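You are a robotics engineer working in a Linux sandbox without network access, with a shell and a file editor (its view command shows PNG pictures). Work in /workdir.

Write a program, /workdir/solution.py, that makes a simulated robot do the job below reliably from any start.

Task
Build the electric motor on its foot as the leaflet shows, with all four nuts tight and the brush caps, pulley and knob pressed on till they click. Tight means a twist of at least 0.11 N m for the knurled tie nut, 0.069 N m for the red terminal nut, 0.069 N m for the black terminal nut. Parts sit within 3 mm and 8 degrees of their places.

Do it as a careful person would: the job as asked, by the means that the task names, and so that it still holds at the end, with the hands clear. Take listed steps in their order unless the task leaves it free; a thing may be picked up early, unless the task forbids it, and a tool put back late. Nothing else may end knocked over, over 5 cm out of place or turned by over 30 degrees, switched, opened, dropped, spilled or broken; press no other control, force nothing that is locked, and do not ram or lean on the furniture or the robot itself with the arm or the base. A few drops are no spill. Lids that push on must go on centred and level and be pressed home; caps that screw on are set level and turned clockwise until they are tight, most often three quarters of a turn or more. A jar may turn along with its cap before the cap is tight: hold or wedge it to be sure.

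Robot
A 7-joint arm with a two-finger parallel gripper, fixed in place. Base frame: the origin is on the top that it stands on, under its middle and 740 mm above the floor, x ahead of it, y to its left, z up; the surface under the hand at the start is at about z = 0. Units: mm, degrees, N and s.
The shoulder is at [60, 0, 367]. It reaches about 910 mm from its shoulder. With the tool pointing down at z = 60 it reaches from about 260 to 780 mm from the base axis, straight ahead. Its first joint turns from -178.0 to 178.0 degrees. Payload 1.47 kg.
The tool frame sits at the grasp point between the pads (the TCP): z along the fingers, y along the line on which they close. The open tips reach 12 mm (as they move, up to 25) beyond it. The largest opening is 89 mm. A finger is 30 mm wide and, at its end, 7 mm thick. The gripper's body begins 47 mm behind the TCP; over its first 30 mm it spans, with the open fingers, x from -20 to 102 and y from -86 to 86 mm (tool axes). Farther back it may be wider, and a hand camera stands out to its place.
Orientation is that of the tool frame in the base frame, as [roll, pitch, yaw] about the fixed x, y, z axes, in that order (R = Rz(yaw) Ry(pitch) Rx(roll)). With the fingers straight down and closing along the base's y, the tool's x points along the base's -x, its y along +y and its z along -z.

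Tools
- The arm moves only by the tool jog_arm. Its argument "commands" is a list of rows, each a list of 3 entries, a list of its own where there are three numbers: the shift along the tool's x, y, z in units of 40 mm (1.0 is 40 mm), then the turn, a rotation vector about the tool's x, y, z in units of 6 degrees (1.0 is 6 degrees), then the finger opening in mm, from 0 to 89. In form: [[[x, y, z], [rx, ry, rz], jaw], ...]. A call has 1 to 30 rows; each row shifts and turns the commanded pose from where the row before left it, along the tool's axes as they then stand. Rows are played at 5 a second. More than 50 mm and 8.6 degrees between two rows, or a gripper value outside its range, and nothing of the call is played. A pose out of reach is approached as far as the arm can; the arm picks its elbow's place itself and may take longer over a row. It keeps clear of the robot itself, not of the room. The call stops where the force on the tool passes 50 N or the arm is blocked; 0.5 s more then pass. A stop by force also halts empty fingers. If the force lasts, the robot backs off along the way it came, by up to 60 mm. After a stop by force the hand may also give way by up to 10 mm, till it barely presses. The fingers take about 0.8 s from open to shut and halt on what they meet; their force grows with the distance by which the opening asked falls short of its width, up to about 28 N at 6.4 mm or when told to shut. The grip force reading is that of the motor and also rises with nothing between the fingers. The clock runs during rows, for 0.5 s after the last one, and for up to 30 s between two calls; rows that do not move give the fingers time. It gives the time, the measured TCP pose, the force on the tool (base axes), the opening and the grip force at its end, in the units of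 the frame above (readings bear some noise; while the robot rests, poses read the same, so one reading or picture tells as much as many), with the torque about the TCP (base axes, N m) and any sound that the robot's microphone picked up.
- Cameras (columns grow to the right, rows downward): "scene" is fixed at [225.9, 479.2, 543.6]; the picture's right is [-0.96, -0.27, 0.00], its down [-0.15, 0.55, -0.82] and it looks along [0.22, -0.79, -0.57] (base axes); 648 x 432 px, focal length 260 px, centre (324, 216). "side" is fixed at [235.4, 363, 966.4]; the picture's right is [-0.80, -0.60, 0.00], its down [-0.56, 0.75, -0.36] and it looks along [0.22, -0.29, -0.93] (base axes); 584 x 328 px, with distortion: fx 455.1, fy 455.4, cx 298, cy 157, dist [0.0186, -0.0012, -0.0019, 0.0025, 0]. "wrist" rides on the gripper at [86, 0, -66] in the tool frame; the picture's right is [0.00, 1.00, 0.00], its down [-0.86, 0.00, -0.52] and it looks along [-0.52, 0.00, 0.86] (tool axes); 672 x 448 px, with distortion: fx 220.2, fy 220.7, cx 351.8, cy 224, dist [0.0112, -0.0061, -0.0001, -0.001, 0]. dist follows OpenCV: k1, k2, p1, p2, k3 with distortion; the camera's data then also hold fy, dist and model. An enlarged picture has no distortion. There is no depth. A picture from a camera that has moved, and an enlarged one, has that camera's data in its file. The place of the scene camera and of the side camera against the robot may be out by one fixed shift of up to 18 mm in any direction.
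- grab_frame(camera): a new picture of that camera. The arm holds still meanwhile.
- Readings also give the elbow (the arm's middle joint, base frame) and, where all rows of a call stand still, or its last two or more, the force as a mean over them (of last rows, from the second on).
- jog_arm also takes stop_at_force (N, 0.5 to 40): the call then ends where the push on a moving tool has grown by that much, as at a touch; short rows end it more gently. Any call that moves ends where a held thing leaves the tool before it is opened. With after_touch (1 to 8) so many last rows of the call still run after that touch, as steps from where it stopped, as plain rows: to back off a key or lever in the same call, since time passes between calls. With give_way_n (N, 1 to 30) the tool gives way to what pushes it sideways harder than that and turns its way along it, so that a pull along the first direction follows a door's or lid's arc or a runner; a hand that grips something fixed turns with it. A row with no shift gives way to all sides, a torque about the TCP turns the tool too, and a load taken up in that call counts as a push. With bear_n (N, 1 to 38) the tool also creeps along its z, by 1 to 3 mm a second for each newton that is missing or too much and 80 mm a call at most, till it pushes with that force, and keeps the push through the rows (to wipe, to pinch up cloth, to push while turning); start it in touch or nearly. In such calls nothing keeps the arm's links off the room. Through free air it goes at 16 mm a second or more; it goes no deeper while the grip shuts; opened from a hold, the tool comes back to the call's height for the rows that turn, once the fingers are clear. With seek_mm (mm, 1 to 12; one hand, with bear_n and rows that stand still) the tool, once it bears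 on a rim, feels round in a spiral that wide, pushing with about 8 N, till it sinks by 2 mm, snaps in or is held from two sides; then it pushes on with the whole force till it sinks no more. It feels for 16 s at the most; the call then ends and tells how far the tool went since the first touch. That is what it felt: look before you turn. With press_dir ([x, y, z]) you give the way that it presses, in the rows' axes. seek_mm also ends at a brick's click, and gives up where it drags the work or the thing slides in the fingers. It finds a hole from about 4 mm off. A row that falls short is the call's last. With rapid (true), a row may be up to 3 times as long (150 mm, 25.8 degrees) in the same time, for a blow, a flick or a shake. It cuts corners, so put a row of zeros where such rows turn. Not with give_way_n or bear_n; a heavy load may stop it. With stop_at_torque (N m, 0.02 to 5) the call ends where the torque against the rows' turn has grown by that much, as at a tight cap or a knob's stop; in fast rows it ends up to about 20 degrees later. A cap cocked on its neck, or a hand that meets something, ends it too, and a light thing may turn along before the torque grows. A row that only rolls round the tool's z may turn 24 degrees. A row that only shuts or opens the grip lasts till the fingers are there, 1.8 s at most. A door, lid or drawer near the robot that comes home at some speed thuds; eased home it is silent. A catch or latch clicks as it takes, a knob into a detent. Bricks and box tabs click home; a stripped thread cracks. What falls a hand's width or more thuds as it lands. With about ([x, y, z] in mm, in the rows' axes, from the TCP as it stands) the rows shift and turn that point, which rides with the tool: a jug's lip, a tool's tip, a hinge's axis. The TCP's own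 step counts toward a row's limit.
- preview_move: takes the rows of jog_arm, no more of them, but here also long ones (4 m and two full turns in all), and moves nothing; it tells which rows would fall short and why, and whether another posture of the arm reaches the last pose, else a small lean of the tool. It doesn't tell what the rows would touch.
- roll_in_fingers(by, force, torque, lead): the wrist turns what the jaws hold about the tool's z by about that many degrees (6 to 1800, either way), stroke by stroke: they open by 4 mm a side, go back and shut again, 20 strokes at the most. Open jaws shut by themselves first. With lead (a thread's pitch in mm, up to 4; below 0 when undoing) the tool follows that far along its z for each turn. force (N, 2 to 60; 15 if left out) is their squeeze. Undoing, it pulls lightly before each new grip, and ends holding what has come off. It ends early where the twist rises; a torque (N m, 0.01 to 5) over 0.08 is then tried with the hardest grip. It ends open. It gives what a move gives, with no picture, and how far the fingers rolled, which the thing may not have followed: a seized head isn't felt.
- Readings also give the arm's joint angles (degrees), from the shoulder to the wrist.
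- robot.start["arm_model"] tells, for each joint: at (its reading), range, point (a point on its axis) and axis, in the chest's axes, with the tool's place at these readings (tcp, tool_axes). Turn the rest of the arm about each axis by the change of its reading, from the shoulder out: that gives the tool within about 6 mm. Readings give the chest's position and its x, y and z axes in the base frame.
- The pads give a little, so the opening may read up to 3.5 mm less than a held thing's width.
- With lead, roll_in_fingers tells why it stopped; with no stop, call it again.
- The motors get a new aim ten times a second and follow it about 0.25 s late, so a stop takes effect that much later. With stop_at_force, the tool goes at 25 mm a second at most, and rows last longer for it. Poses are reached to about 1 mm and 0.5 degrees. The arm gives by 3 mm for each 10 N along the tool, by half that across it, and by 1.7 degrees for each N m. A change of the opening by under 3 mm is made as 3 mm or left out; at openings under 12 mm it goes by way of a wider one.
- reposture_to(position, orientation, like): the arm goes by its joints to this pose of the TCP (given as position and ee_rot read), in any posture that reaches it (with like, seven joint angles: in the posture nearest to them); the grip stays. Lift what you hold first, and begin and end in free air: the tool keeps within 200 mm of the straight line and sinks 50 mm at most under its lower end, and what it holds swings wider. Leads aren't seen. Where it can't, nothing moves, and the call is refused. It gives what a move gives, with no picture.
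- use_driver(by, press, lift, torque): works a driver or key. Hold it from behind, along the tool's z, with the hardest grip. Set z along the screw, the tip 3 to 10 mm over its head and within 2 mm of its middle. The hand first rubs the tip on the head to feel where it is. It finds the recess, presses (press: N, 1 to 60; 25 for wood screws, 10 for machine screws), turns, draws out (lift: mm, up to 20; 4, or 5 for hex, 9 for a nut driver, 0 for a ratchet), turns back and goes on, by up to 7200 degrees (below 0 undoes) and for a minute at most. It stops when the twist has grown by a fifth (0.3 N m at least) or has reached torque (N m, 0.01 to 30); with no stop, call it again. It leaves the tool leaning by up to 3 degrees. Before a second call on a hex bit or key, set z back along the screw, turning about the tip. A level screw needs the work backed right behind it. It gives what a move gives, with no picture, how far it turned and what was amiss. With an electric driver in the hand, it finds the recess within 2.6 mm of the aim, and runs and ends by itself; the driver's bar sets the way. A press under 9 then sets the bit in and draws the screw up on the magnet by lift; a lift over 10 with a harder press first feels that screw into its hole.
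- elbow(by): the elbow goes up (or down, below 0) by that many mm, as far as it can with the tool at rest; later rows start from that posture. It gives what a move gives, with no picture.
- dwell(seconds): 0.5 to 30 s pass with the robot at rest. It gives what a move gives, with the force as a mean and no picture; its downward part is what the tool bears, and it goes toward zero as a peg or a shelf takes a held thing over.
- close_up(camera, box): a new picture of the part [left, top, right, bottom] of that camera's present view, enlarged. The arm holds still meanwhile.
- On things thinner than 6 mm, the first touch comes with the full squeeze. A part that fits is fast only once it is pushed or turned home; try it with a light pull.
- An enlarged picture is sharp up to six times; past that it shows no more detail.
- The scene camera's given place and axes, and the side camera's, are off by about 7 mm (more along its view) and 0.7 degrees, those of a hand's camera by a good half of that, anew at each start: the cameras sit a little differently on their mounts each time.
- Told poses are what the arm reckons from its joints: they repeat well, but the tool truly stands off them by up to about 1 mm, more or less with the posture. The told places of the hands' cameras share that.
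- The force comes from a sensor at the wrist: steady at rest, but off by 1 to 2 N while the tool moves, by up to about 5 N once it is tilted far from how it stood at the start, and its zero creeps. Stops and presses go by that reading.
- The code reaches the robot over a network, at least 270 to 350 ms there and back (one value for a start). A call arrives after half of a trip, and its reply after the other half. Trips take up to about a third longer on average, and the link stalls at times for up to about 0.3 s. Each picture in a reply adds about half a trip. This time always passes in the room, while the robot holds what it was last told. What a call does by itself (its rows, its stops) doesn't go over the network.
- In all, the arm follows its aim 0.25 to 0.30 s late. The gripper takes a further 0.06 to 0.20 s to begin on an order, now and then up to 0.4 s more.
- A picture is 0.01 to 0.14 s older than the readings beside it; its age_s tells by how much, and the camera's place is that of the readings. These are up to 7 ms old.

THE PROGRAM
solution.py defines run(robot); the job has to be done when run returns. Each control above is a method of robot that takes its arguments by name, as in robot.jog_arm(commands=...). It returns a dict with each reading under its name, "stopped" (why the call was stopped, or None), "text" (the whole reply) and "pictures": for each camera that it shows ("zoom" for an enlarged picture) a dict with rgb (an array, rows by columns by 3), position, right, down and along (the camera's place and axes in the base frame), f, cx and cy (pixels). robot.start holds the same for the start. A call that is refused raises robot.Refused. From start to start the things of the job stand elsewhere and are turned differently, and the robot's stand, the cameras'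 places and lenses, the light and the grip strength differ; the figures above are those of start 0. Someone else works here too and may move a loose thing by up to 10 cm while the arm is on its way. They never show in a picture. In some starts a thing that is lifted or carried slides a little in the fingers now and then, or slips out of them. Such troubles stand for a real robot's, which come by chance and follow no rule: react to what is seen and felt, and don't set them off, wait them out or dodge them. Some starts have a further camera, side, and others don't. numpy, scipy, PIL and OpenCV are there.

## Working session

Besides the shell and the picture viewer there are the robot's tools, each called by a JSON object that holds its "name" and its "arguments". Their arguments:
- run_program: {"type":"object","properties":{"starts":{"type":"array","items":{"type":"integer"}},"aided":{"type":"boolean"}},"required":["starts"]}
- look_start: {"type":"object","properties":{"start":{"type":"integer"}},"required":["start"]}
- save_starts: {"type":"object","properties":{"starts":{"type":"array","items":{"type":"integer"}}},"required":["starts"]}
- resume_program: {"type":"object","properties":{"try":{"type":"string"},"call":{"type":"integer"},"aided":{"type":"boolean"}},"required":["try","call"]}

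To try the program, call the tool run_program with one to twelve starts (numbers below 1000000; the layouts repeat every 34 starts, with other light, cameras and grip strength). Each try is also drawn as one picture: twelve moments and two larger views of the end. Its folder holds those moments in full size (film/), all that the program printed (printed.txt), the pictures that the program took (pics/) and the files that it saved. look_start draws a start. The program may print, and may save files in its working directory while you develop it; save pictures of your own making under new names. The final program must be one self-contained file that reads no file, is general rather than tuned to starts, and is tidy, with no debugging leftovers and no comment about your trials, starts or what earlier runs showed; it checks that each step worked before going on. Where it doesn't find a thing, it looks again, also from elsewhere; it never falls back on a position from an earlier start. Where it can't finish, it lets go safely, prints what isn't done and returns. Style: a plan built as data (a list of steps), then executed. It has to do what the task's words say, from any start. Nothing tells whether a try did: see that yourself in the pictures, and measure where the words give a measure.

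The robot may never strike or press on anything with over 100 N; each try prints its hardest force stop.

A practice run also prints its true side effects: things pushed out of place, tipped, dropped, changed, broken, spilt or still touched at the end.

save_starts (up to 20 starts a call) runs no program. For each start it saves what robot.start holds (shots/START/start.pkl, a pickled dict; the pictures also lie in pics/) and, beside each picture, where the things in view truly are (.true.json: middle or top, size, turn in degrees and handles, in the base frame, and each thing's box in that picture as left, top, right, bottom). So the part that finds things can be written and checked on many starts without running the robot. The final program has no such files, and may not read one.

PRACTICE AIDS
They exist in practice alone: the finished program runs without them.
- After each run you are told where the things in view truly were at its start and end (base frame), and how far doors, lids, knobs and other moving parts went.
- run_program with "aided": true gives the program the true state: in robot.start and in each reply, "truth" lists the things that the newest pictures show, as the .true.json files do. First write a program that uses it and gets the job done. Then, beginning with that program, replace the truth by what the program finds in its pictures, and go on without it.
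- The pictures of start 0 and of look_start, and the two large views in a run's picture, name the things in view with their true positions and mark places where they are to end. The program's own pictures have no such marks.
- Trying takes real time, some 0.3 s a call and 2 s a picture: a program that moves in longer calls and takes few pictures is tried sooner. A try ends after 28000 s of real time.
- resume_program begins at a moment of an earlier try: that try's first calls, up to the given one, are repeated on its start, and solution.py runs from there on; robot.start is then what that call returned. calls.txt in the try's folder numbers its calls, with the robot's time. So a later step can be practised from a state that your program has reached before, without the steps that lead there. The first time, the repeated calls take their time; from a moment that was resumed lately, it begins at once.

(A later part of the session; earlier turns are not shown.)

```bash
cd /workdir && cat src/50_foot.py src/60_room.py src/65_find.py
```

```text
# ---------------------------------------------------------------- the foot and the hand camera's mount

def opponent(rgb):
    """Lightness, red against green and yellow against blue, each free of the light's strength."""
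    tone = np.log(rgb.astype(np.float32) + 24)
    return np.stack([tone.mean(-1), tone[..., 0] - tone[..., 1], tone[..., 1] - tone[..., 2]], -1)


def foot_colours(xy):
    """The foot from above, as opponent colours against the bench."""
    patches = [(FOOT[0], (0, 0.3, 0.5)), (FOOT[1], (-0.5, 0.08, 0.03)), (FOOT[3], (0.1, 0.2, 0.8)),
               (FOOT[4], (0, 0.9, 0.1)), (FOOT[6], (-0.2, 0.5, 0.25))]
    colours = np.zeros(xy.shape[:-1] + (3,), np.float32)
    for solid, colour in patches:
        colours[solid.beyond(xy) < 0] = colour
    return colours


def guess_feet(view, count=3):
    """The places on the bench that look most like the foot, with their likeness."""
    cell, weights = 3.0, np.float32([0.35, 1.0, 0.7])
    grid = lattice(np.arange(-300, 951, cell), np.arange(-900, 901, cell))
    points = with_z(grid, PLATE_TOP + 2)
    pixels = view.project(points)
    inside = view.holds(pixels) & (view.camera.inside(points)[..., 2] > 50)
    plan = opponent(view.sample(pixels)) * weights
    plan[~inside] = np.median(plan[inside], 0)
    plan += np.random.default_rng(0).normal(0, 0.02, plan.shape).astype(np.float32)
    patch = lattice(*[np.arange(-96, 97, cell)] * 2)
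    best, best_yaw = -1.0, 0.0
    for yaw in range(0, 360, 8):
        template = cv2.GaussianBlur(foot_colours(patch @ spin(yaw)[:2, :2]) * weights, (0, 0), 1.0)
        likeness = cv2.matchTemplate(plan, template, cv2.TM_CCOEFF_NORMED)
        best_yaw, best = np.where(likeness > best, yaw, best_yaw), np.maximum(best, likeness)
    peaks = np.argwhere(best == ndimage.maximum_filter(best, 21))
    peaks = sorted(map(tuple, peaks), key=lambda peak: -best[peak])[:count]
    half = len(patch) // 2
    return [(float(best[i, j]), flat(*grid[i + half, j + half], 0, best_yaw[i, j])) for i, j in peaks]


def lay_on_holes(view, foot):
    """The pose near this one that has the bearing on a brass spot and the holes on wood-coloured ones."""
    cell, half = 0.5, 90
    near = lattice(*[np.arange(-36.0, 37)] * 2)
    rgb = cv2.GaussianBlur(view.sample(view.project(foot(with_z(near, 22)))).astype(np.float32), (0, 0), 5)
    foot = foot * flat(*near.reshape(-1, 2)[(rgb[..., 1] - rgb[..., 2]).argmax()])
    patch = with_z(lattice(*[np.arange(-half, half, cell)] * 2), FOOT_HOLES[0, 2])
    wood = opponent(view.sample(view.project(foot(patch))))[..., 1:].sum(-1)
    spots = np.clip(cv2.GaussianBlur(wood, (0, 0), 1.3 / cell) - cv2.GaussianBlur(wood, (0, 0), 3.5 / cell), -0.1, 0.1)
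    shifts = lattice(*[np.arange(-5, 5.1, 0.5)] * 2).reshape(-1, 2)
    best = (-np.inf, foot)
    for yaw in np.arange(-9, 9.1):
        for scale in np.arange(0.92, 1.09, 0.02):
            holes = scale * FOOT_HOLES[:, :2] @ spin(yaw)[:2, :2].T
            index = np.clip(np.round((shifts[:, None] + holes + half) / cell).astype(int), 0, len(spots) - 1)
            score = spots[index[..., 0], index[..., 1]].mean(1)
            if score.max() > best[0]:
                best = (score.max(), foot * flat(*shifts[score.argmax()], 0, yaw))
    return best[1]


def find_holes(view, foot, screens=()):
    """The foot's holes that the picture shows near their expected places: their points and pixels."""
    patch = with_z(lattice(*[np.arange(-5.5, 5.6, 0.25)] * 2), 0)
    radius = np.linalg.norm(patch, axis=-1)
    centres = foot(FOOT_HOLES)
    clear = ~hidden(centres, view.eye, [(foot, FOOT[3:])] + view.screens + list(screens), 2.0)
    for _ in range(2):
        pixels = view.project(centres[:, None, None] + patch)
        rgb = view.sample(pixels).astype(float)
        wood = rgb[..., 0] - rgb[..., 2]
        ground = np.median(wood[:, radius > 4], 1)[:, None, None]
        peak = np.percentile(wood[:, radius < 4], 93, 1)[:, None, None]
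        share = (wood - ground) / np.maximum(peak - ground, 1)
        spot = np.clip(2 * share - 0.5, 0, 1) * (radius < 4.5)
        area = spot.sum((1, 2))
        centres = centres + (spot[..., None] * patch).sum((1, 2)) / np.maximum(area, 1)[:, None]
    good = (clear & view.holds(pixels).all((1, 2)) & ((peak - ground).ravel() > 9) & (np.abs(area / 16 - 12.5) < 5)
            & (np.percentile(share[:, radius > 4], 97, 1) < 0.4))
    return FOOT_HOLES[good], view.project(centres[good])


def fit_foot(views, foot, mount):
    """Fits the foot's place and the camera's mount to the holes. Also gives how many holes agree in each view."""
    state = vec(mount.p, turn_of(mount.R), foot.p[:2], foot.yaw)
    usual = np.array([5, 5, 10, 0.5, 0.5, 0.5])

    def poses(x):
        return flat(x[6], x[7], 0, x[8]), Pose(x[:3], turn(x[3:6]))

    def misses(x, sightings):
        place, seat = poses(x)
        return [(view.project(place(points), view.told * seat) - pixels) / view.scale(place.p)
                for view, (points, pixels) in zip(views, sightings)]

    for rough in (True, False):
        foot, mount = poses(state)
        for view in views:
            view.camera = view.told * mount
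        sightings = [find_holes(view, lay_on_holes(view, foot) if rough else foot) for view in views]
        state = least_squares(lambda x: vec(np.vstack(misses(x, sightings)).ravel(), 0.6 * x[:6] / usual),
                              state, loss='soft_l1', f_scale=0.4).x
    return *poses(state), [int((np.linalg.norm(miss, axis=1) < 0.9).sum()) for miss in misses(state, sightings)]
# ---------------------------------------------------------------- room for the hand

SKY, LEAFLET_TOP, WALL = 330.0, 275.0, 400
STAND = [Solid(slab(284, 354), 73, 102, (0, 45)), Solid(112, 0, 75),
         Solid(55, 100, 120, (-113, 172)), Solid(38, 100, 900, (-113, 172))]
ROBOT = STAND + [Solid(65, 100, 120, (60, 0)), Solid(55, 100, 300, (60, 0)), Solid(88, 290, 450, (60, 0))]


def disc(radius):
    span = np.arange(-np.floor(radius), radius + 0.01)
    return (np.linalg.norm(lattice(span, span), axis=-1) <= radius + 0.3).astype(np.uint8)


class Room:
    """How high things stand around the foot, millimetre by millimetre, and where the robot's stand is."""

    CORNER, SIZE, MARGINS = np.array([-640, -520]), (1280, 1040), (12, 6, 3, 1.5, 0)

    def __init__(self, foot, ground=LEAFLET_TOP, bodies=()):
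        """ground holds the heights of what has no model, bodies are (pose, solids) pairs."""
        self.foot = foot
        heights = np.zeros(self.SIZE, np.float32) + ground
        heights[:, WALL - self.CORNER[1]:] = 2000
        for pose, solids in bodies:
            place = foot.inverse() * pose
            for solid in solids:
                if place.lean < 5:
                    cover = self.cover(place(with_z(solid.corners, solid.high)))
                    np.maximum(heights, place.p[2] + solid.high, out=heights, where=cover)
                else:
                    points = place(solid.skin(0.7))
                    np.maximum.at(heights, self.cells(points), points[:, 2])
        self.levels = [cv2.dilate(heights, disc(margin)) for margin in self.MARGINS]

    @classmethod
    def cells(cls, points):
        return tuple(np.clip(np.round(points[:, :2] - cls.CORNER).astype(int), 0, np.array(cls.SIZE) - 1).T)

    @classmethod
    def cover(cls, outline):
        corners = ((outline[:, 1::-1] - cls.CORNER[::-1]) * 8).astype(np.int32)
        return cv2.fillPoly(np.zeros(cls.SIZE, np.uint8), [corners], 1, shift=3) > 0

    def around(self, points, headroom=0.4, fixed=ROBOT):
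        """The widest margin that is free around these points; below 0, how deep they reach into something."""
        near = points[(np.abs(points[:, :2] - [0, 45]) < [185, 205]).all(1)]
        to_stand = min(solid.distance(near).min() for solid in fixed) if len(near) else np.inf
        points = self.foot.inside(points)
        cells, lowest = self.cells(points), points[:, 2] - headroom
        for margin, level in zip(self.MARGINS, self.levels):
            depth = max((level[cells] - lowest).max(), margin - to_stand)
            if depth <= 0:
                return margin
        return -depth

    def free_spots(self, reach):
        """Points of the bare bench, each with the distance to the nearest thing, where that is over reach."""
        clear = cv2.distanceTransform(np.uint8(self.levels[-1] == 0), cv2.DIST_L2, 5)
        spots = with_z(lattice(spread(-400, 300, 20), spread(-260, 200, 20)).reshape(-1, 2), 0)
        spots, clear = self.foot(spots), clear[self.cells(spots)]
        clear = np.minimum(clear, STAND[0].beyond(spots[:, :2]) - 60)
        return spots[clear > reach], clear[clear > reach]

    def along(self, poses, body, headroom=0.4):
        return min([self.around(pose(body), headroom) for pose in poses], default=self.MARGINS[0])


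def way_up(linkage, room, pose, height, body):
    """Poses from this one up to the height: straight up where there is room, else drawing back along the fingers."""
    back, ways = pose.R[:2, 2] / min(pose.R[2, 2], -0.5), []
    rises = spread(0, max(height - pose.p[2], 0), 12)[1:]
    wanted = min(room.around(pose(body)), 3)
    for slant in (0, 1, 2):
        way = [linkage.within_reach(pose.shifted(vec(slant * back * np.clip(rise - 6, 0, 130), rise))) for rise in rises]
        ways.append((room.along(way, body), -slant, way))
        if ways[-1][0] >= wanted or np.linalg.norm(back) < 0.1:
            break
    return max(ways)[2]


def approachable(linkage, room, tool, body):
    return linkage.posture(tool) is not None and room.along(way_up(linkage, room, tool, tool.p[2] + 120, body), body) >= 0


def plan_route(arm, room, goal, body):
    """Poses up from the hand and down to the goal, no higher than it takes to swing the body's points across."""
    linkage, start, routes = arm.linkage, arm.aim, []
    lowest = max(start.p[2], goal.p[2])
    for height in spread(lowest, max(lowest, SKY + 40), 20):
        up = [start] + way_up(linkage, room, start, height, body)
        down = way_up(linkage, room, goal, height, body)[::-1] + [goal]
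        first, last = linkage.posture(up[-1], arm.joints), linkage.posture(down[0])
        if first is None or last is None:
            continue
        postures = first + spread(0, 1, 2.5 / max(np.abs(last - first)[:-1].max(), 25))[:, None] * (last - first)
        margin = min(min(room.around(linkage.place(joints)[0](body), 16), room.around(linkage.forearm(joints), 16, STAND))
                     for joints in postures)
        routes.append((margin, -height, up, down))
        if margin >= room.MARGINS[0]:
            break
    if not routes or max(routes)[0] < -8:
        raise Trouble('the way is blocked')
    return max(routes)[2:]


def travel(arm, room, goal, opening=None, load=None):
    """Brings the hand up, across and down to the goal: empty with this opening, or holding the load's points."""
    widths = np.round([arm.gap, arm.gap if opening is None else opening])
    body = hand_points(widths.max() + 1, widths.min())
    up, down = plan_route(arm, room, goal, body if load is None else np.vstack([body, load]))
    arm.go(*up[2::2], up[-1], *([] if opening is None else [opening]))
    arm.swing(down[0])
    arm.go(*down[2::2], goal, None)
# ---------------------------------------------------------------- finding things in pictures

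class Thing:
    """A part of the kit and where it is. An unsure one wants a closer look; shunned are the holds that failed on it."""

    def __init__(self, kind, pose, unsure=False):
        self.kind, self.pose, self.solids, self.unsure = kind, pose, SHAPES[kind], unsure
        self.shunned = []

    @property
    def body(self):
        return self.pose, self.solids

    @property
    def middle(self):
        return self.pose(skin_of(self.kind).mean(0))

    @property
    def round(self):
        """Whether it looks the same however it is turned on the bench."""
        return abs(self.pose.R[2, 2]) > 0.99 and all(solid.round for solid in self.solids)

    @property
    def upright(self):
        return self.pose.lean < 1

    def flipped(self):
        """The pose with its two ends changed over."""
        return self.pose * Pose(skin_of(self.kind)[:, 2].max() * UP, turn([0, 180, 0]))

    def shadow(self):
        """Its outline on the bench."""
        return Solid(cv2.convexHull(np.float32(self.pose(skin_of(self.kind))[:, :2]))[:, 0], 0, 0)

    def repeats(self, other):
        return (self.kind == other.kind and np.linalg.norm(self.middle - other.middle) < 3
                and abs(self.pose.R[:, 2] @ other.pose.R[:, 2]) > 0.95)

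    def overlaps(self, other):
        """Whether the two would take up the same room."""
        for one, two in ((self, other), (other, self)):
            points = two.pose.inside(one.pose(skin_of(one.kind)))
            if np.mean(np.min([solid.distance(points) for solid in two.solids], 0) < 2) > 0.35:
                return True
        return False


@lru_cache(maxsize=None)
def skin_of(kind):
    step = max(solid.radius for solid in SHAPES[kind]) ** 0.5 * 0.8
    return np.vstack([solid.skin(step) for solid in SHAPES[kind]])


def resting(kind, tilt=(0, 0), level=0.0):
    """The pose of a thing tilted by this rotation vector with its lowest point on the level."""
    axes = turn(vec(tilt[:2], 0))
    return Pose((level - (skin_of(kind) @ axes[2]).min()) * UP, axes)


class Mosaic:
    """A stretch of the bench from above, a cell to the millimetre, put together from several close-ups."""

    def __init__(self, foot, views, bench):
        self.foot, self.views, self.bench = foot, views, bench
        spans = np.vstack([self.footprint(view, 0) for view in views])
        self.corner = np.maximum(spans.min(0), Room.CORNER).astype(int)
        self.size = np.minimum(spans.max(0), Room.CORNER + Room.SIZE).astype(int) - self.corner
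        self.sights = [self.sight(view) for view in views]

    @staticmethod
    def frame(view):
        return np.float32([[0, 0], [1, 0], [1, 1], [0, 1]] * (view.size - 1))

    def footprint(self, view, z):
        return self.foot.inside(view.on_level(self.frame(view), z))[:, :2]

    def laid_flat(self, view, image, z):
        """The cells that a picture covers at this height, and the image in them."""
        outline = self.footprint(view, z) - self.corner
        low = np.clip(outline.min(0), 0, self.size - 8).astype(int)
        high = np.clip(outline.max(0), low + 8, self.size).astype(int)
        mapping = cv2.getPerspectiveTransform(self.frame(view), np.float32(outline - low)[:, ::-1].copy())
        return tuple(map(slice, low, high)), cv2.warpPerspective(image, mapping, (high - low)[::-1].tolist())

    @staticmethod
    def sight(view):
        """Which pixels look past the hand and the robot's stand."""
        pixels = lattice(*[spread(0, side - 1, 8) for side in view.size[::-1]])[..., ::-1]
        blocked = hidden(view.on_level(pixels.reshape(-1, 2), 1), view.eye, view.screens + [(Pose(), ROBOT)], 1.0)
        sight = cv2.resize(np.float32(~blocked.reshape(pixels.shape[:2])), view.size.tolist())
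        return cv2.erode(sight, disc(5), borderValue=0)

    @lru_cache(maxsize=8)
    def field(self, z):
        """The sharp edges that lie at this height, as complex numbers: their strength and twice their direction."""
        total, count = np.zeros(self.size, np.complex64), np.zeros(self.size, np.float32)
        for view, sight in zip(self.views, self.sights):
            cells, tone = self.laid_flat(view, view.tone(0.8), z)
            edge = ((cv2.Sobel(tone, -1, 0, 1) + 1j * cv2.Sobel(tone, -1, 1, 0)) ** 2).sum(-1) / 64 + 1e-9
            steep = np.sqrt(np.abs(edge))
            ridge = np.maximum(steep - 0.8 * cv2.GaussianBlur(steep, (0, 0), 2.5) - 0.004, 0)
            seen = self.laid_flat(view, sight, z)[1]
            total[cells] += seen * edge / np.abs(edge) * ridge / (ridge + FAINT)
            count[cells] += seen
        total /= np.maximum(count, 1)
        return cv2.GaussianBlur(total[..., None].view(np.float32), (0, 0), 0.9).view(np.complex64)[..., 0]

    def seeds(self, kind, rest, where, count):
        """The poses of a thing, resting so and within the mask where, whose outline from above is seen best."""
        solids, eye = SHAPES[kind], rest.inside(5000 * UP)
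        reach = np.linalg.norm(rest(skin_of(kind))[:, :2], axis=1).max()
        edges = [edge for solid in solids for edge in solid.edges(eye, max(2, reach / 9))]
        points, ways = np.vstack([edge[0] for edge in edges]), np.vstack([edge[1] for edge in edges]) @ rest.R.T
        keep = ~hidden(points, eye, [(Pose(), solids)]) & (np.abs(ways[:, 2]) < 0.8)
        points, ways = rest(points[keep]), ways[keep]
        turning = not Thing(kind, rest).round
        stride = 2 if turning else 1
        cells = np.argwhere(where[::stride, ::stride]) * stride
        levels = 4 * np.round(points[:, 2] / 4 - 0.01)
        fields, row = {z: self.field(z) for z in set(levels)}, [self.size[1], 1]
        spots, best, best_yaw = cells @ row, -1.0, 0.0
        for yaw in np.arange(0, 360, min(180 / reach, 12) if turning else 360):
            score = 0
            for z, point, way in zip(levels, points @ spin(yaw).T, unit(ways[:, :2]) @ spin(yaw)[:2, :2].T):
                edge = fields[z].take(spots + int(np.round(point[:2]) @ row), mode='clip')
                score = score + (edge * np.complex64(complex(way[1], way[0]) ** 2)).real
            best_yaw, best = np.where(score > best, yaw, best_yaw), np.maximum(best, score)
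        found = []
        while len(found) < count and np.max(best, initial=0) > 0.04 * len(points):
            top = best.argmax()
            found.append((best[top], Thing(kind, self.foot * flat(*cells[top] + self.corner, 0, best_yaw[top]) * rest)))
            best = np.where(np.linalg.norm(cells - cells[top], axis=1) < 9, 0, best)
        return found

    def candidates(self, kind, rest, where):
        """Likely things of a kind that rest in this way, each with its likeness from 0 to 1."""
        seeds = [(thing, score, best_views(self.views, thing.middle)) for score, thing in self.seeds(kind, rest, where, 30)]
        seeds = [(score * looks(thing, views, self.bench), thing, views) for thing, score, views in seeds if views]
        return [(self.rate(thing, views), thing) for _, thing, views in sorted(seeds, key=lambda seed: -seed[0])[:5]]

    def rate(self, thing, views):
        """Sets the thing where the pictures have it, and tells its likeness."""
        freedom = [2, 2, 0, 0, 0, 0 if thing.round else 4]
        fits = [fit_edges([view], thing.solids, thing.pose, freedom, (2.5, 1.5, 0.8)) for view in views]
        thing.pose = max(fits, key=lambda fit: fit.support).pose
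        return np.mean([fit.support for fit in fits]) * looks(thing, views, self.bench)

    def bears_out(self, thing):
        """Whether the thing is still there, as far as these pictures can tell."""
        views = best_views(self.views, thing.middle)
        return not views or self.rate(Thing(thing.kind, thing.pose), views) > 0.2

    def find(self, wanted, known, doubted, within):
        """Things of the wanted kinds (a list, with repeats) within a mask, apart from known and doubted ones.

        It looks for things standing on the bench, then for fallen ones, then on top of other things.
        """
        wanted, found = list(wanted), []
        window = tuple(map(slice, self.corner - Room.CORNER, self.corner - Room.CORNER + self.size))
        marked = within[window] & (cv2.dilate(np.uint8(np.abs(self.field(12)) > 0.15), disc(20)) > 0)
        pool, off_foot = [], ~Room.cover(FOOT[0].corners)[window]
        for rests, least, on_top in ((slice(1), 0.45, False), (slice(1, None), 0.3, False), (slice(None), 0.2, True)):
            bodies = [(self.foot, FOOT)] + [thing.body for thing in known + found]
            tops = np.round(Room(self.foot, 0, bodies).levels[3][window])
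            levels = [z for z in np.unique(tops) if 0 < z < 70 and (tops == z).sum() > 1200] if on_top else [0]
            for kind in sorted(set(wanted)):
                for level in levels:
                    where = marked & (tops == level if on_top else off_foot)
                    for tilt, rise in RESTS[kind][rests]:
                        pool += self.candidates(kind, resting(kind, tilt, level + rise), where)
            for likeness, thing in sorted(pool, key=lambda entry: -entry[0]):
                if (likeness > least and thing.kind in wanted and not any(map(thing.overlaps, known + found))
                        and not any(map(thing.repeats, doubted))):
                    thing.unsure = likeness < 0.4 or on_top or not thing.upright
                    wanted.remove(thing.kind)
                    found.append(thing)
        return found

    def bare(self):
        """The cells of the room's map in which some picture shows plain bench."""
        bare = np.zeros(self.size, bool)
        for view, sight in zip(self.views, self.sights):
            tone = view.tone(1.5)
            steep = np.linalg.norm(np.dstack([cv2.Sobel(tone, -1, 1, 0), cv2.Sobel(tone, -1, 0, 1)]), axis=-1) / 8
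            tint = opponent(np.exp(tone) - 24) - self.bench
            patches, _ = ndimage.label((steep < 0.03) & (np.abs(tint) < [0.8, 0.05, 0.05]).all(-1) & (sight > 0.5))
            large = np.bincount(patches.ravel()) > 0.03 * patches.size
            cells, plain = self.laid_flat(view, np.float32(large[patches] & (patches > 0)), 0)
            bare[cells] |= plain > 0.5
        before = self.corner - Room.CORNER
        return np.pad(bare, np.transpose([before, Room.SIZE - before - self.size]))

    def ground(self, things):
        """Safe heights for all that is neither bench nor one of the things: the leaflets and other kits."""
        known = Room(self.foot, 0, [(self.foot, FOOT)] + [thing.body for thing in things]).levels[0]
        by_stand = cv2.dilate(np.uint8(Room.cover(self.foot.inside(with_z(STAND[0].corners, 0)))), disc(70)) > 0
        clutter = np.uint8(~self.bare() & ((known == 0) | (known > SKY)) & ~by_stand)
        clutter = cv2.morphologyEx(clutter, cv2.MORPH_OPEN, disc(5))
        depth = cv2.distanceTransform(clutter, cv2.DIST_L2, 5)
        far = cv2.morphologyEx(clutter * (np.arange(Room.SIZE[1]) + Room.CORNER[1] > 130), cv2.MORPH_OPEN, np.ones((50, 40), np.uint8))
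        run = np.maximum.accumulate(cv2.dilate(far, np.ones((11, 5), np.uint8)), axis=1).cumsum(1)
        return np.float32(np.where(run > 0, np.minimum(1.8 * run, LEAFLET_TOP), clutter * np.minimum(20 + 2 * depth, 160)))


def colours_at(view, points, screens=()):
    """The opponent colours of those of the points that are in plain sight."""
    pixels = view.project(points)
    pixels = pixels[view.holds(pixels) & ~hidden(points, view.eye, view.screens + list(screens))]
    return opponent(view.sample(pixels)) if len(pixels) else np.zeros((0, 3))


def bench_colour(foot, views):
    spots = lattice(spread(-300, 300, 15), spread(-200, 150, 15)).reshape(-1, 2)
    spots = foot(with_z(spots[FOOT[0].beyond(spots) > 15], 0))
    return np.median(np.vstack([colours_at(view, spots) for view in views]), 0)


def paint_match(thing, views, bench, screens=()):
    """From 0 to 1, how well the colour seen suits the thing's kind; glare in some of the pictures does little harm."""
    due, points = np.array(PAINTS[thing.kind]), thing.pose(skin_of(thing.kind))
    play = np.array([0.45, 0.06, 0.06]) + [0, 0.3, 0.3] * np.abs(due)
    samples = [colours_at(view, points, [thing.body, *screens]) for view in views]
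    matches = [np.exp(-0.5 * np.sum(((np.median(colours, 0) - bench - due) / play) ** 2))
               for colours in samples if len(colours) > 5]
    return (np.max(matches) + np.mean(matches)) / 2 if matches else 0.0


def looks(thing, views, bench):
    """From 0 to 1, how much the pictures show a thing of this colour with plain bench around it."""
    around, way = thing.shadow().rim(3)
    around = with_z(around + 5 * way[:, ::-1] * [1, -1], 0)
    if thing.pose(skin_of(thing.kind))[:, 2].min() > 10:
        return 0.7 * paint_match(thing, views, bench)
    colours = np.vstack([colours_at(view, around, [thing.body]) for view in views])
    plain = (np.abs(colours - bench)[:, 1:] < 0.06).all(1).sum() / max(len(colours), 1)
    return paint_match(thing, views, bench) * min(0.3 + plain, 1)


def best_views(views, point, count=3):
    """The pictures that show a point nearest to their middle."""
    pixels = [view.project(point) for view in views]
    shown = [(np.abs(pixel / view.size - 0.5).max(), i) for i, (view, pixel) in enumerate(zip(views, pixels))
             if view.holds(pixel, 12) and not hidden(point[None], view.eye, view.screens + [(Pose(), ROBOT)])[0]]
    return [views[i] for _, i in sorted(shown)[:count]]
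```

```bash
cd /workdir && cat src/70_survey.py src/75_grasp.py
```

```text
# ---------------------------------------------------------------- looking the bench over

def locate_foot(arm, eye):
    """Finds the foot in the room's cameras, then measures it and the hand camera's mount from several sides."""
    guesses = [(likeness, name, pose) for name, view in eye.wide.items() for likeness, pose in guess_feet(view)]
    for _, name, guess in sorted(guesses, key=lambda guess: -guess[0]):
        view = eye.look_at(guess([0, 0, PLATE_TOP]), 200, name)
        foot = lay_on_holes(view, guess)
        if len(find_holes(view, foot)[0]) >= 15:
            break
    else:
        raise Trouble('the foot is not to be seen')
    arm.play(arm.linkage.within_reach(arm.tool.at_height(max(arm.tool.p[2], SKY + 50))))
    views = []
    for height, twist, lean in ((SKY, 100, 0), (150, 100, 0), (170, 50, 20), (150, 0, 0), (170, -50, -20), (150, -100, 0)):
        top = foot([0, 0, PLATE_TOP])
        arm.swing(eye.stance(top, height, arm.linkage.bearing_of(top) + twist, lean, -20 if views else 0))
        views.append(eye.look_at(top, 170))
        if len(views) == 1:
            foot, eye.mount, _ = fit_foot(views, foot, eye.mount)
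    foot, eye.mount, _ = fit_foot(views, foot, eye.mount)
    return foot, views


def overhead(linkage, room, point):
    """The pose nearest to high over a point of the bench that leaves the arm at ease."""
    shifts = lattice(*[np.arange(-320, 321, 40)] * 2).reshape(-1, 2)
    for shift in sorted(shifts, key=np.linalg.norm):
        spot = vec(point[:2] + shift, SKY)
        tool = Pose(spot, pointing_down(linkage.bearing_of(spot)))
        stretch, fold = linkage.slack(tool)
        if stretch > 4 and fold > 160 and room.around(tool(hand_points(WIDEST, WIDEST))) >= room.MARGINS[0]:
            return tool
    raise Trouble('a part of the bench is out of sight')


class Finding(namedtuple('Finding', 'merit clarity pose')):
    def __gt__(self, other):
        return self.merit > other.merit


class Bench:
    """What stands where, kept up to date by looking."""

    WHOLE = lattice(spread(-380, 300, 170), spread(-220, 200, 140))
    NEARBY = lattice([-70, 70], [-55, 55])
    KIT = [step.part for step in PLAN] + ['brush block', 'spare block']

    def __init__(self, arm, eye):
        self.arm, self.eye, self.last_seen = arm, eye, None
        self.loose, self.built, self.doubted, self.taken = [], [], [], []
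        self.foot, views = locate_foot(arm, eye)
        tiles = self.tiles(self.WHOLE, Room(self.foot))
        views += best_views(tiles, self.foot([0, 0, PLATE_TOP]), 6)
        self.foot, eye.mount, counts = fit_foot(views, self.foot, eye.mount)
        if sum(count > 30 for count in counts) < 5:
            raise Trouble('the foot could not be measured')
        for view in tiles:
            view.camera = view.told * eye.mount
        self.colour = bench_colour(self.foot, tiles)
        mosaic = Mosaic(self.foot, tiles, self.colour)
        self.range = Room.cover(np.add(slab(1040, 640), [-20, -40]))
        self.take_stock(mosaic)
        self.ground = mosaic.ground(self.loose)
        self.range &= self.ground <= (90 if self.missing() else 0)

    def tiles(self, grid, room):
        """Close-ups from high above of the bench around these points of the foot's frame."""
        tiles, points = [], self.foot(with_z(np.vstack([row[::(-1) ** i] for i, row in enumerate(grid)]), 0))
        for point in points[STAND[0].beyond(points[:, :2]) > -50]:
            try:
                travel(self.arm, room, overhead(self.arm.linkage, Room(self.foot), point), WIDEST)
            except Trouble as trouble:
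                print(f'A look is left out: {trouble}.')
                continue
            tiles.append(self.eye.look_at(point, 260))
        if not tiles:
            raise Trouble('the bench cannot be looked at')
        return tiles

    def missing(self):
        kinds = list(self.KIT)
        for thing in self.loose + self.built:
            if thing.kind in kinds:
                kinds.remove(thing.kind)
        return kinds

    def take_stock(self, mosaic):
        """Strikes off the things that the mosaic doesn't bear out and adds the missing ones that it shows."""
        self.loose = [thing for thing in self.loose if not in_block(thing) and mosaic.bears_out(thing)]
        others = [kind for kind in self.missing() if kind != 'carbon brush']
        self.loose += mosaic.find(others, self.loose + self.built, self.doubted, self.range)
        holes = [block.pose * flat(x, 0, 4) for block in self.loose if block.kind == 'brush block' for x in (-19, 19)]
        self.loose += [Thing('carbon brush', hole) for hole in holes
                       if all(np.linalg.norm(hole.p - gone.pose.p) > 8 for gone in self.taken if in_block(gone))]
        brushes = [kind for kind in self.missing() if kind == 'carbon brush']
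        self.loose += mosaic.find(brushes, self.loose + self.built, self.doubted, self.range)

    def search(self, grid):
        known = list(self.loose)
        self.take_stock(Mosaic(self.foot, self.tiles(grid, self.room()), self.colour))
        for thing in self.loose:
            thing.unsure |= thing not in known and not in_block(thing)

    def take(self, thing):
        """Notes that a thing is no longer where it stood."""
        self.loose.remove(thing)
        self.taken.append(Thing(thing.kind, thing.pose))

    def miss(self, point):
        """Notes where something went missing."""
        self.last_seen = self.foot.inside(point)[:2]

    def doubt(self, thing):
        """Notes that a thing and its surroundings need another look."""
        thing.unsure = not in_block(thing)
        self.miss(thing.pose.p)

    def locate(self, kind):
        """A loose thing of this kind. What has gone missing is looked for nearby, then all over the bench."""
        grids = [self.WHOLE, self.WHOLE + [60, -60]]
        for _ in range(8):
            if self.last_seen is not None:
                self.search(self.last_seen + self.NEARBY)
            self.last_seen = None
            while kind in self.missing() and grids:
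                self.search(grids.pop(0))
            things = [thing for thing in self.loose if thing.kind == kind]
            if not things:
                break
            thing = min(things, key=lambda thing: (not thing.unsure, np.linalg.norm(thing.pose.p - self.foot.p)))
            if not thing.unsure or self.examine(thing):
                return thing
            self.take(thing)
            self.doubted.append(thing)
            self.miss(thing.pose.p)
        raise Trouble('it is not to be seen')

    def bodies(self, but=None):
        rests = [(gone.pose.at_height(0), PLATE_REST) for gone in self.taken
                 if gone.kind == 'brush plate' and gone.pose.p[2] > 5]
        return [(self.foot, FOOT)] + rests + [thing.body for thing in self.loose + self.built if thing is not but]

    def room(self, but=None):
        return Room(self.foot, self.ground, self.bodies(but))

    def screens(self, thing):
        """The bodies that might hide a part of this thing."""
        return [(pose, solids) for pose, solids in self.bodies(thing) if np.linalg.norm(pose.p - thing.pose.p) < 170]

    def picture_of(self, thing, margin=22):
        return self.eye.look_at(thing.middle, 1.2 * np.ptp(skin_of(thing.kind), axis=0).max() + margin)

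    def pictures_around(self, thing):
        """Close-ups of a thing from up to three sides, each from as near as there is room."""
        linkage, room, views = self.arm.linkage, self.room(), []
        top = vec(thing.middle[:2], thing.pose(skin_of(thing.kind))[:, 2].max())
        outward, body = linkage.bearing_of(top), hand_points(40, 40)
        for twist in (110, 0, -110):
            stances = (Pose(top, spin(outward) @ turn([0, -lean, 0]) @ pointing_down(twist)) * Pose(-height * UP)
                       for height in range(55, 260, 20) for lean in (0, 25, -25, 45))
            stance = next((tool for tool in stances if min(linkage.slack(tool)) > 4 and room.around(tool(body), 10) >= 6
                           and approachable(linkage, room, tool, body)), None)
            if stance:
                travel(self.arm, room, stance, 40)
                views.append(self.picture_of(thing, 30))
        return views

    def fit(self, thing, views, freedom, reach):
        reaches = [size for size in (6, 4, 2.5, 1.5, 1, 0.6, 0.4) if size <= reach]
        return fit_edges(views, thing.solids, thing.pose, freedom, reaches, self.screens(thing))

    def sharpness(self, thing, pose, views):
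        return np.hstack([sharpness(view, thing.solids, pose, self.screens(thing)) for view in views])

    def gauge(self, thing, views, lowest, highest):
        """How much higher than thought the thing is, within these bounds, and how clearly that is seen."""
        rises = spread(lowest, highest, 0.5)
        sights = [self.sharpness(thing, thing.pose.raised(rise), views) for rise in rises]
        clarity = [sharp @ telling / (telling.sum() + 3) for sharp, telling in sights]
        return rises[np.argmax(clarity)], max(clarity)

    def examine(self, thing):
        """Measures from several sides how a thing has come to rest. Returns whether it is there at all."""
        views, guess = self.pictures_around(thing), thing.pose
        if not views:
            return False
        best = max(self.appraise(thing, guess.shifted(vec(shift, 0)), views) for shift in [(0, 0), *ring(6, 6)])
        thing.pose = best.pose
        if thing.kind in ALIKE_ENDS:
            thing.pose = thing.flipped() if thing.pose.lean > 120 else thing.pose
        elif thing.kind != 'armature':
            other = thing.flipped()
            best = max(best, *[self.appraise(thing, other * Pose(shift * UP), views) for shift in (0, -4, 4)])
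            thing.pose = best.pose
        there = best.clarity > 0.42
        thing.pose, thing.unsure = squared_up(thing) if there else guess, not there
        return there

    def appraise(self, thing, guess, views):
        """The pose near a guess that suits the pictures best, and how well."""
        thing.pose = guess
        pose = self.fit(thing, views, [3, 3, 3, 8, 8, 8], 2.5).pose
        sharp, sunk = self.sharpness(thing, pose, views)[0], pose(skin_of(thing.kind))[:, 2].min() < -2.2
        return Finding((sharp - 0.35).sum() - 1000 * sunk, sharp.sum() / (len(sharp) + 3), pose)


def in_block(thing):
    return thing.kind == 'carbon brush' and thing.upright and abs(thing.pose.p[2] - 4) < 0.1


def squared_up(thing):
    """The thing's pose, set exactly upright, level or on the bench where it nearly is so."""
    pose, skin = thing.pose, skin_of(thing.kind)
    off = wrap(pose.lean, 90)
    if abs(off) < 150 / np.ptp(skin, axis=0).max() ** 1.2:
        axes = turn(off * unit(np.cross(pose.R[:, 2], UP))) @ pose.R
        pose = Pose(thing.middle - axes @ skin.mean(0), axes)
    lowest = pose(skin)[:, 2].min()
    return pose.raised(-lowest) if abs(lowest) < 1.8 else pose
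# ---------------------------------------------------------------- choosing grips

CRAMP = {12: 0, 6: 1, 3: 4, 1.5: 12, 0: 40}
OPEN_TO_TAKE, OPEN_TO_LEAVE = 14, 6


def hand_on(kind, heading, lean=0, aside=0):
    """The tool's pose in a part's frame. A leaning hand holds the part near the lower corner of its pads."""
    grip, side = GRIPS[kind], 1 if lean >= 0 else -1
    sine, cosine = np.sin(np.radians(abs(lean))), np.cos(np.radians(lean))
    corner_height = max(grip.floor, grip.tips - 16 * sine)
    corner_past = min((grip.tips + 2.5 - corner_height) / max(sine, 1e-6), 16) * cosine
    axes = pointing_down(heading) @ turn([0, lean, 0])
    corner = (aside - side * corner_past) * spin(heading)[:, 0] + corner_height * UP
    return Pose(corner - axes @ [-side * 16, 0, tip_reach(grip.width)], axes)


def hand_around(kind, opening):
    width = GRIPS[kind].width
    return hand_points(round(width + opening), round(width))


def touch_of(kind, hand):
    """The length along which the pads touch a part that the hand holds so."""
    grip = GRIPS[kind]
    x, _, z = hand.inside(spread(*grip.span, 0.25)[:, None] * UP).T
    return 0.25 * np.sum((np.abs(x) < 15) & (np.abs(z - tip_reach(grip.width) + 16) < 16))


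def cleared(room, thing, hand):
    """The hand, raised out of whatever the thing rests on."""
    tool = thing.pose * hand
    depth = -room.around(tool(hand_around(thing.kind, OPEN_TO_TAKE)))
    return thing.pose.inverse() * tool.raised(depth + 0.3) if depth > 0 else hand


def plain_holds(room, thing):
    """Ways to take a thing that stands upright, as (drawback, tool's pose in the thing's frame), best first."""
    closing = GRIPS[thing.kind].closing
    styles = [(0, 0), (0, 8), (0, -8)] + [(sign * lean, 0) for lean in (10, 20, 28, 36) for sign in (1, -1)]
    styles += [(45, 0), (-45, 0), (54, 0), (54, -2), (60, 0), (60, -2)]
    holds = [(0.5 * abs(lean) + 0.25 * abs(aside), hand_on(thing.kind, heading, lean, aside)) for lean, aside in styles
             for heading in (range(0, 360, 10 if lean < 50 else 4) if closing is None else (closing - 90, closing + 90))]
    if thing.kind == 'brush plate':
        holds = [(drawback, cleared(room, thing, hand)) for drawback, hand in holds]
    return [hold for hold in holds if touch_of(thing.kind, hold[1]) > 1.5]


def pinches(room, thing):
    """Ways to take a thing that has fallen over, with the fingers closing level, as plain_holds gives them."""
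    grip, up, holds = GRIPS[thing.kind], thing.pose.R[2], []
    if grip.closing is not None:
        closings = (grip.closing, grip.closing + 180)
    else:
        closings = range(0, 360, 20) if abs(up[2]) > 0.97 else (bearing(up) - 90, bearing(up) + 90)
    for closing in closings:
        across = spin(closing)[:, 0]
        for lean in (0, 20, -20, -28, -35, 35, 45, 54, 60):
            along = turn(lean * across) @ unit((up @ across) * across - up)
            axes = np.stack([np.cross(across, along), across, along], 1)
            for aside in np.arange(-24, 24.1, 2):
                hand = Pose(np.mean(grip.span) * UP - axes @ [aside, 0, tip_reach(grip.width) - 12], axes)
                hand = cleared(room, thing, hand)
                touch = touch_of(thing.kind, hand)
                if touch > min(3.5, 0.6 * np.ptp(grip.span), 0.45 * grip.width):
                    holds.append((0.05 * abs(lean) + 40 / touch + 0.02 * abs(aside), hand))
    return sorted(holds, key=lambda hold: hold[0])


def awkwardness(linkage, room, tool, body):
    """How cramped, twisted or stretched the arm is at a pose; infinite where it can't be."""
    twist, slack = abs(linkage.twist_of(tool)), min(linkage.slack(tool) + linkage.slack(tool.raised(25)))
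    if twist > TWIST_LIMIT or slack < -3 or tool.lean < 115:
        return np.inf
    strain = max(twist - 100, 0) / 10 + twist / 200 + max(20 - slack, 0) ** 2 / 30
    return CRAMP.get(room.around(tool(body)), np.inf) + strain


def takeable(linkage, room, thing, hand):
    """Whether the hand can get there, and would touch the thing with its pads alone."""
    points = hand(hand_around(thing.kind, 2))
    points = points[np.linalg.norm(points, axis=1) < 100]
    return (min(solid.distance(points).min() for solid in thing.solids) > -1
            and approachable(linkage, room, thing.pose * hand, hand_around(thing.kind, OPEN_TO_TAKE)))


def turned_poses(kind, pose):
    """The poses in which a part looks as it does in this one."""
    yaws = range(0, 360, 10) if GRIPS[kind].closing is None else (0,) if kind == 'field core' else (0, 180)
    return [pose * flat(0, 0, 0, yaw) for yaw in yaws]


def easiest_goal(linkage, room, kind, hand, goals):
    """Of the part's goal poses, the one that suits this hold best, after its awkwardness."""
    body = hand_around(kind, OPEN_TO_LEAVE)
    costs = [awkwardness(linkage, room, goal * hand, body) for goal in goals]
    for i in np.argsort(costs):
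        if np.isfinite(costs[i]) and linkage.posture(goals[i] * hand) is not None:
            return costs[i], goals[i]
    return np.inf, None


def choose_hold(linkage, room, thing, holds, goals):
    """The hold that serves best to take a thing and to set it at one of the goals; None if none does."""
    body, best, best_hand, tried = hand_around(thing.kind, OPEN_TO_TAKE), np.inf, None, {}
    for drawback, hand in holds:
        cost = drawback + awkwardness(linkage, room, thing.pose * hand, body) if drawback < best else np.inf
        if cost < best:
            grip = hand.inverse()
            style = tuple(vec(grip.p, grip.R[:, 2], grip.R[:, 0] * (GRIPS[thing.kind].closing is not None)).round(1))
            if style not in tried:
                tried[style] = easiest_goal(linkage, room, thing.kind, hand, goals)[0]
            if cost + tried[style] < best and takeable(linkage, room, thing, hand):
                best, best_hand = cost + tried[style], hand
    return best_hand


def parking_spots(linkage, room, kind, near):
    """A few roomy spots of the bench within the arm's easy reach."""
    reach = np.linalg.norm((skin_of(kind) - skin_of(kind).mean(0))[:, :2], axis=1).max()
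    spots, clear = room.free_spots(reach + 14)
    costs = (np.abs(np.linalg.norm((spots - linkage.shoulder)[:, :2], axis=1) - 470) / 40
             - np.minimum(clear - reach, 60) / 8 + np.linalg.norm(spots - near, axis=1) / 100)
    chosen = []
    for spot in spots[np.argsort(costs)]:
        if len(chosen) < 8 and all(np.linalg.norm(spot - other) > 50 for other in chosen):
            chosen.append(spot)
    return chosen


def set_down(kind, hand, tilt):
    """How the held part comes down on the bench, tilted about the fingers' line: its pose and the fall that is left."""
    rests = [resting(kind, way * tilt * hand.R[:, 1]) for way in (1, -1)]
    rest = max(rests, key=lambda rest: (rest * hand).lean)
    fall = max(0.8 - (rest * hand)(hand_around(kind, OPEN_TO_LEAVE))[:, 2].min(), 0)
    return rest.shifted(vec(-rest(skin_of(kind).mean(0))[:2], fall)), fall


def parkings(linkage, room, kind, hand, tilt, spots):
    """The poses in which the hand can leave a part at one of the spots, the easiest first."""
    rest, body = set_down(kind, hand, tilt)[0], hand_around(kind, OPEN_TO_TAKE)
    for spot in spots:
        poses = [flat(*spot, yaw) * rest for yaw in range(0, 360, 15)]
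        costs = [awkwardness(linkage, room, pose * hand, body) for pose in poses]
        for i in np.argsort(costs):
            if costs[i] < 12 and approachable(linkage, room, poses[i] * hand, body):
                yield poses[i]


def choose_move(linkage, room, thing, goals, tilts=(0, 90)):
    """How to take a thing: the hold, and the pose in which to park it first (None: it can go straight to a goal).

    A fallen thing is parked upright or, where that is too much for one move, on its side so that the next one can do.
    """
    kind = thing.kind
    holds = [(drawback + 25 * sum((thing.pose * hand).apart(tool)[1] < 15 for tool in thing.shunned), hand)
             for drawback, hand in (plain_holds if thing.pose.lean < 15 else pinches)(room, thing)]
    if thing.pose.lean < 6 or kind in ('armature', 'carbon brush'):
        hand = choose_hold(linkage, room, thing, holds, goals)
        if hand:
            return hand, None
    spots, body = parking_spots(linkage, room, kind, thing.middle), hand_around(kind, OPEN_TO_TAKE)
    for tilt in tilts:
        if thing.upright and tilt or kind == 'armature' and not thing.upright and not tilt:
            continue
        falls = [set_down(kind, hand, tilt)[1] for _, hand in holds]
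        ranked = [(drawback + 1.5 * fall + awkwardness(linkage, room, thing.pose * hand, body), hand)
                  for (drawback, hand), fall in zip(holds, falls) if fall < min(8, 0.55 * GRIPS[kind].width)]
        hands = (hand for cost, hand in sorted(ranked, key=lambda hold: hold[0])
                 if np.isfinite(cost) and takeable(linkage, room, thing, hand))
        for hand in islice(hands, 4):
            for pose in islice(parkings(linkage, room, kind, hand, tilt, spots), 30):
                parked = Thing(kind, pose.raised(-pose(skin_of(kind))[:, 2].min()))
                if choose_move(linkage, room, parked, goals, (0,) if tilt else ())[0]:
                    return hand, pose
    return None, None


def choose_stroke(linkage, room, kind, pose):
    """The poses of the longest clockwise stroke that the hand has room for around a nut."""
    body, best, outward = hand_around(kind, OPEN_TO_LEAVE), (0, None), linkage.bearing_of(pose.p)
    for aside in (0, 8, -8):
        hands = [Pose(pose.p) * hand_on(kind, outward + twist, 0, aside) for twist in range(135, -136, -5)]
        margins = np.array([room.around(hand(body)) for hand in hands])
        for margin, worth in ((3, 1.0), (1.5, 0.6)):
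            for span, in ndimage.find_objects(ndimage.label(margins >= margin)[0]):
                first = int(np.clip(len(hands) // 2 - 18, span.start, max(span.start, span.stop - 37)))
                stroke = hands[first:min(span.stop, first + 37)]
                merit = min(len(stroke), 20) * worth * (0.6 if aside else 1) + 0.01 * len(stroke)
                if merit > best[0] and len(stroke) > 4:
                    best = merit, stroke
    if best[1] is None:
        raise Trouble('there is no room to turn it')
    return best[1]


def choose_push(linkage, room, top):
    """The pose in which the shut finger tips rest on this point."""
    tools = [Pose(top + spin(heading) @ [aside, 0, tip_reach(0)], pointing_down(heading))
             for aside in (0, 8, -8) for heading in range(0, 360, 10)]
    costs = [awkwardness(linkage, room, tool, hand_points(0, 0)) + np.linalg.norm((tool.p - top)[:2]) / 4 for tool in tools]
    if np.isinf(min(costs)):
        raise Trouble('there is no room to press it')
    return tools[int(np.argmin(costs))]
```

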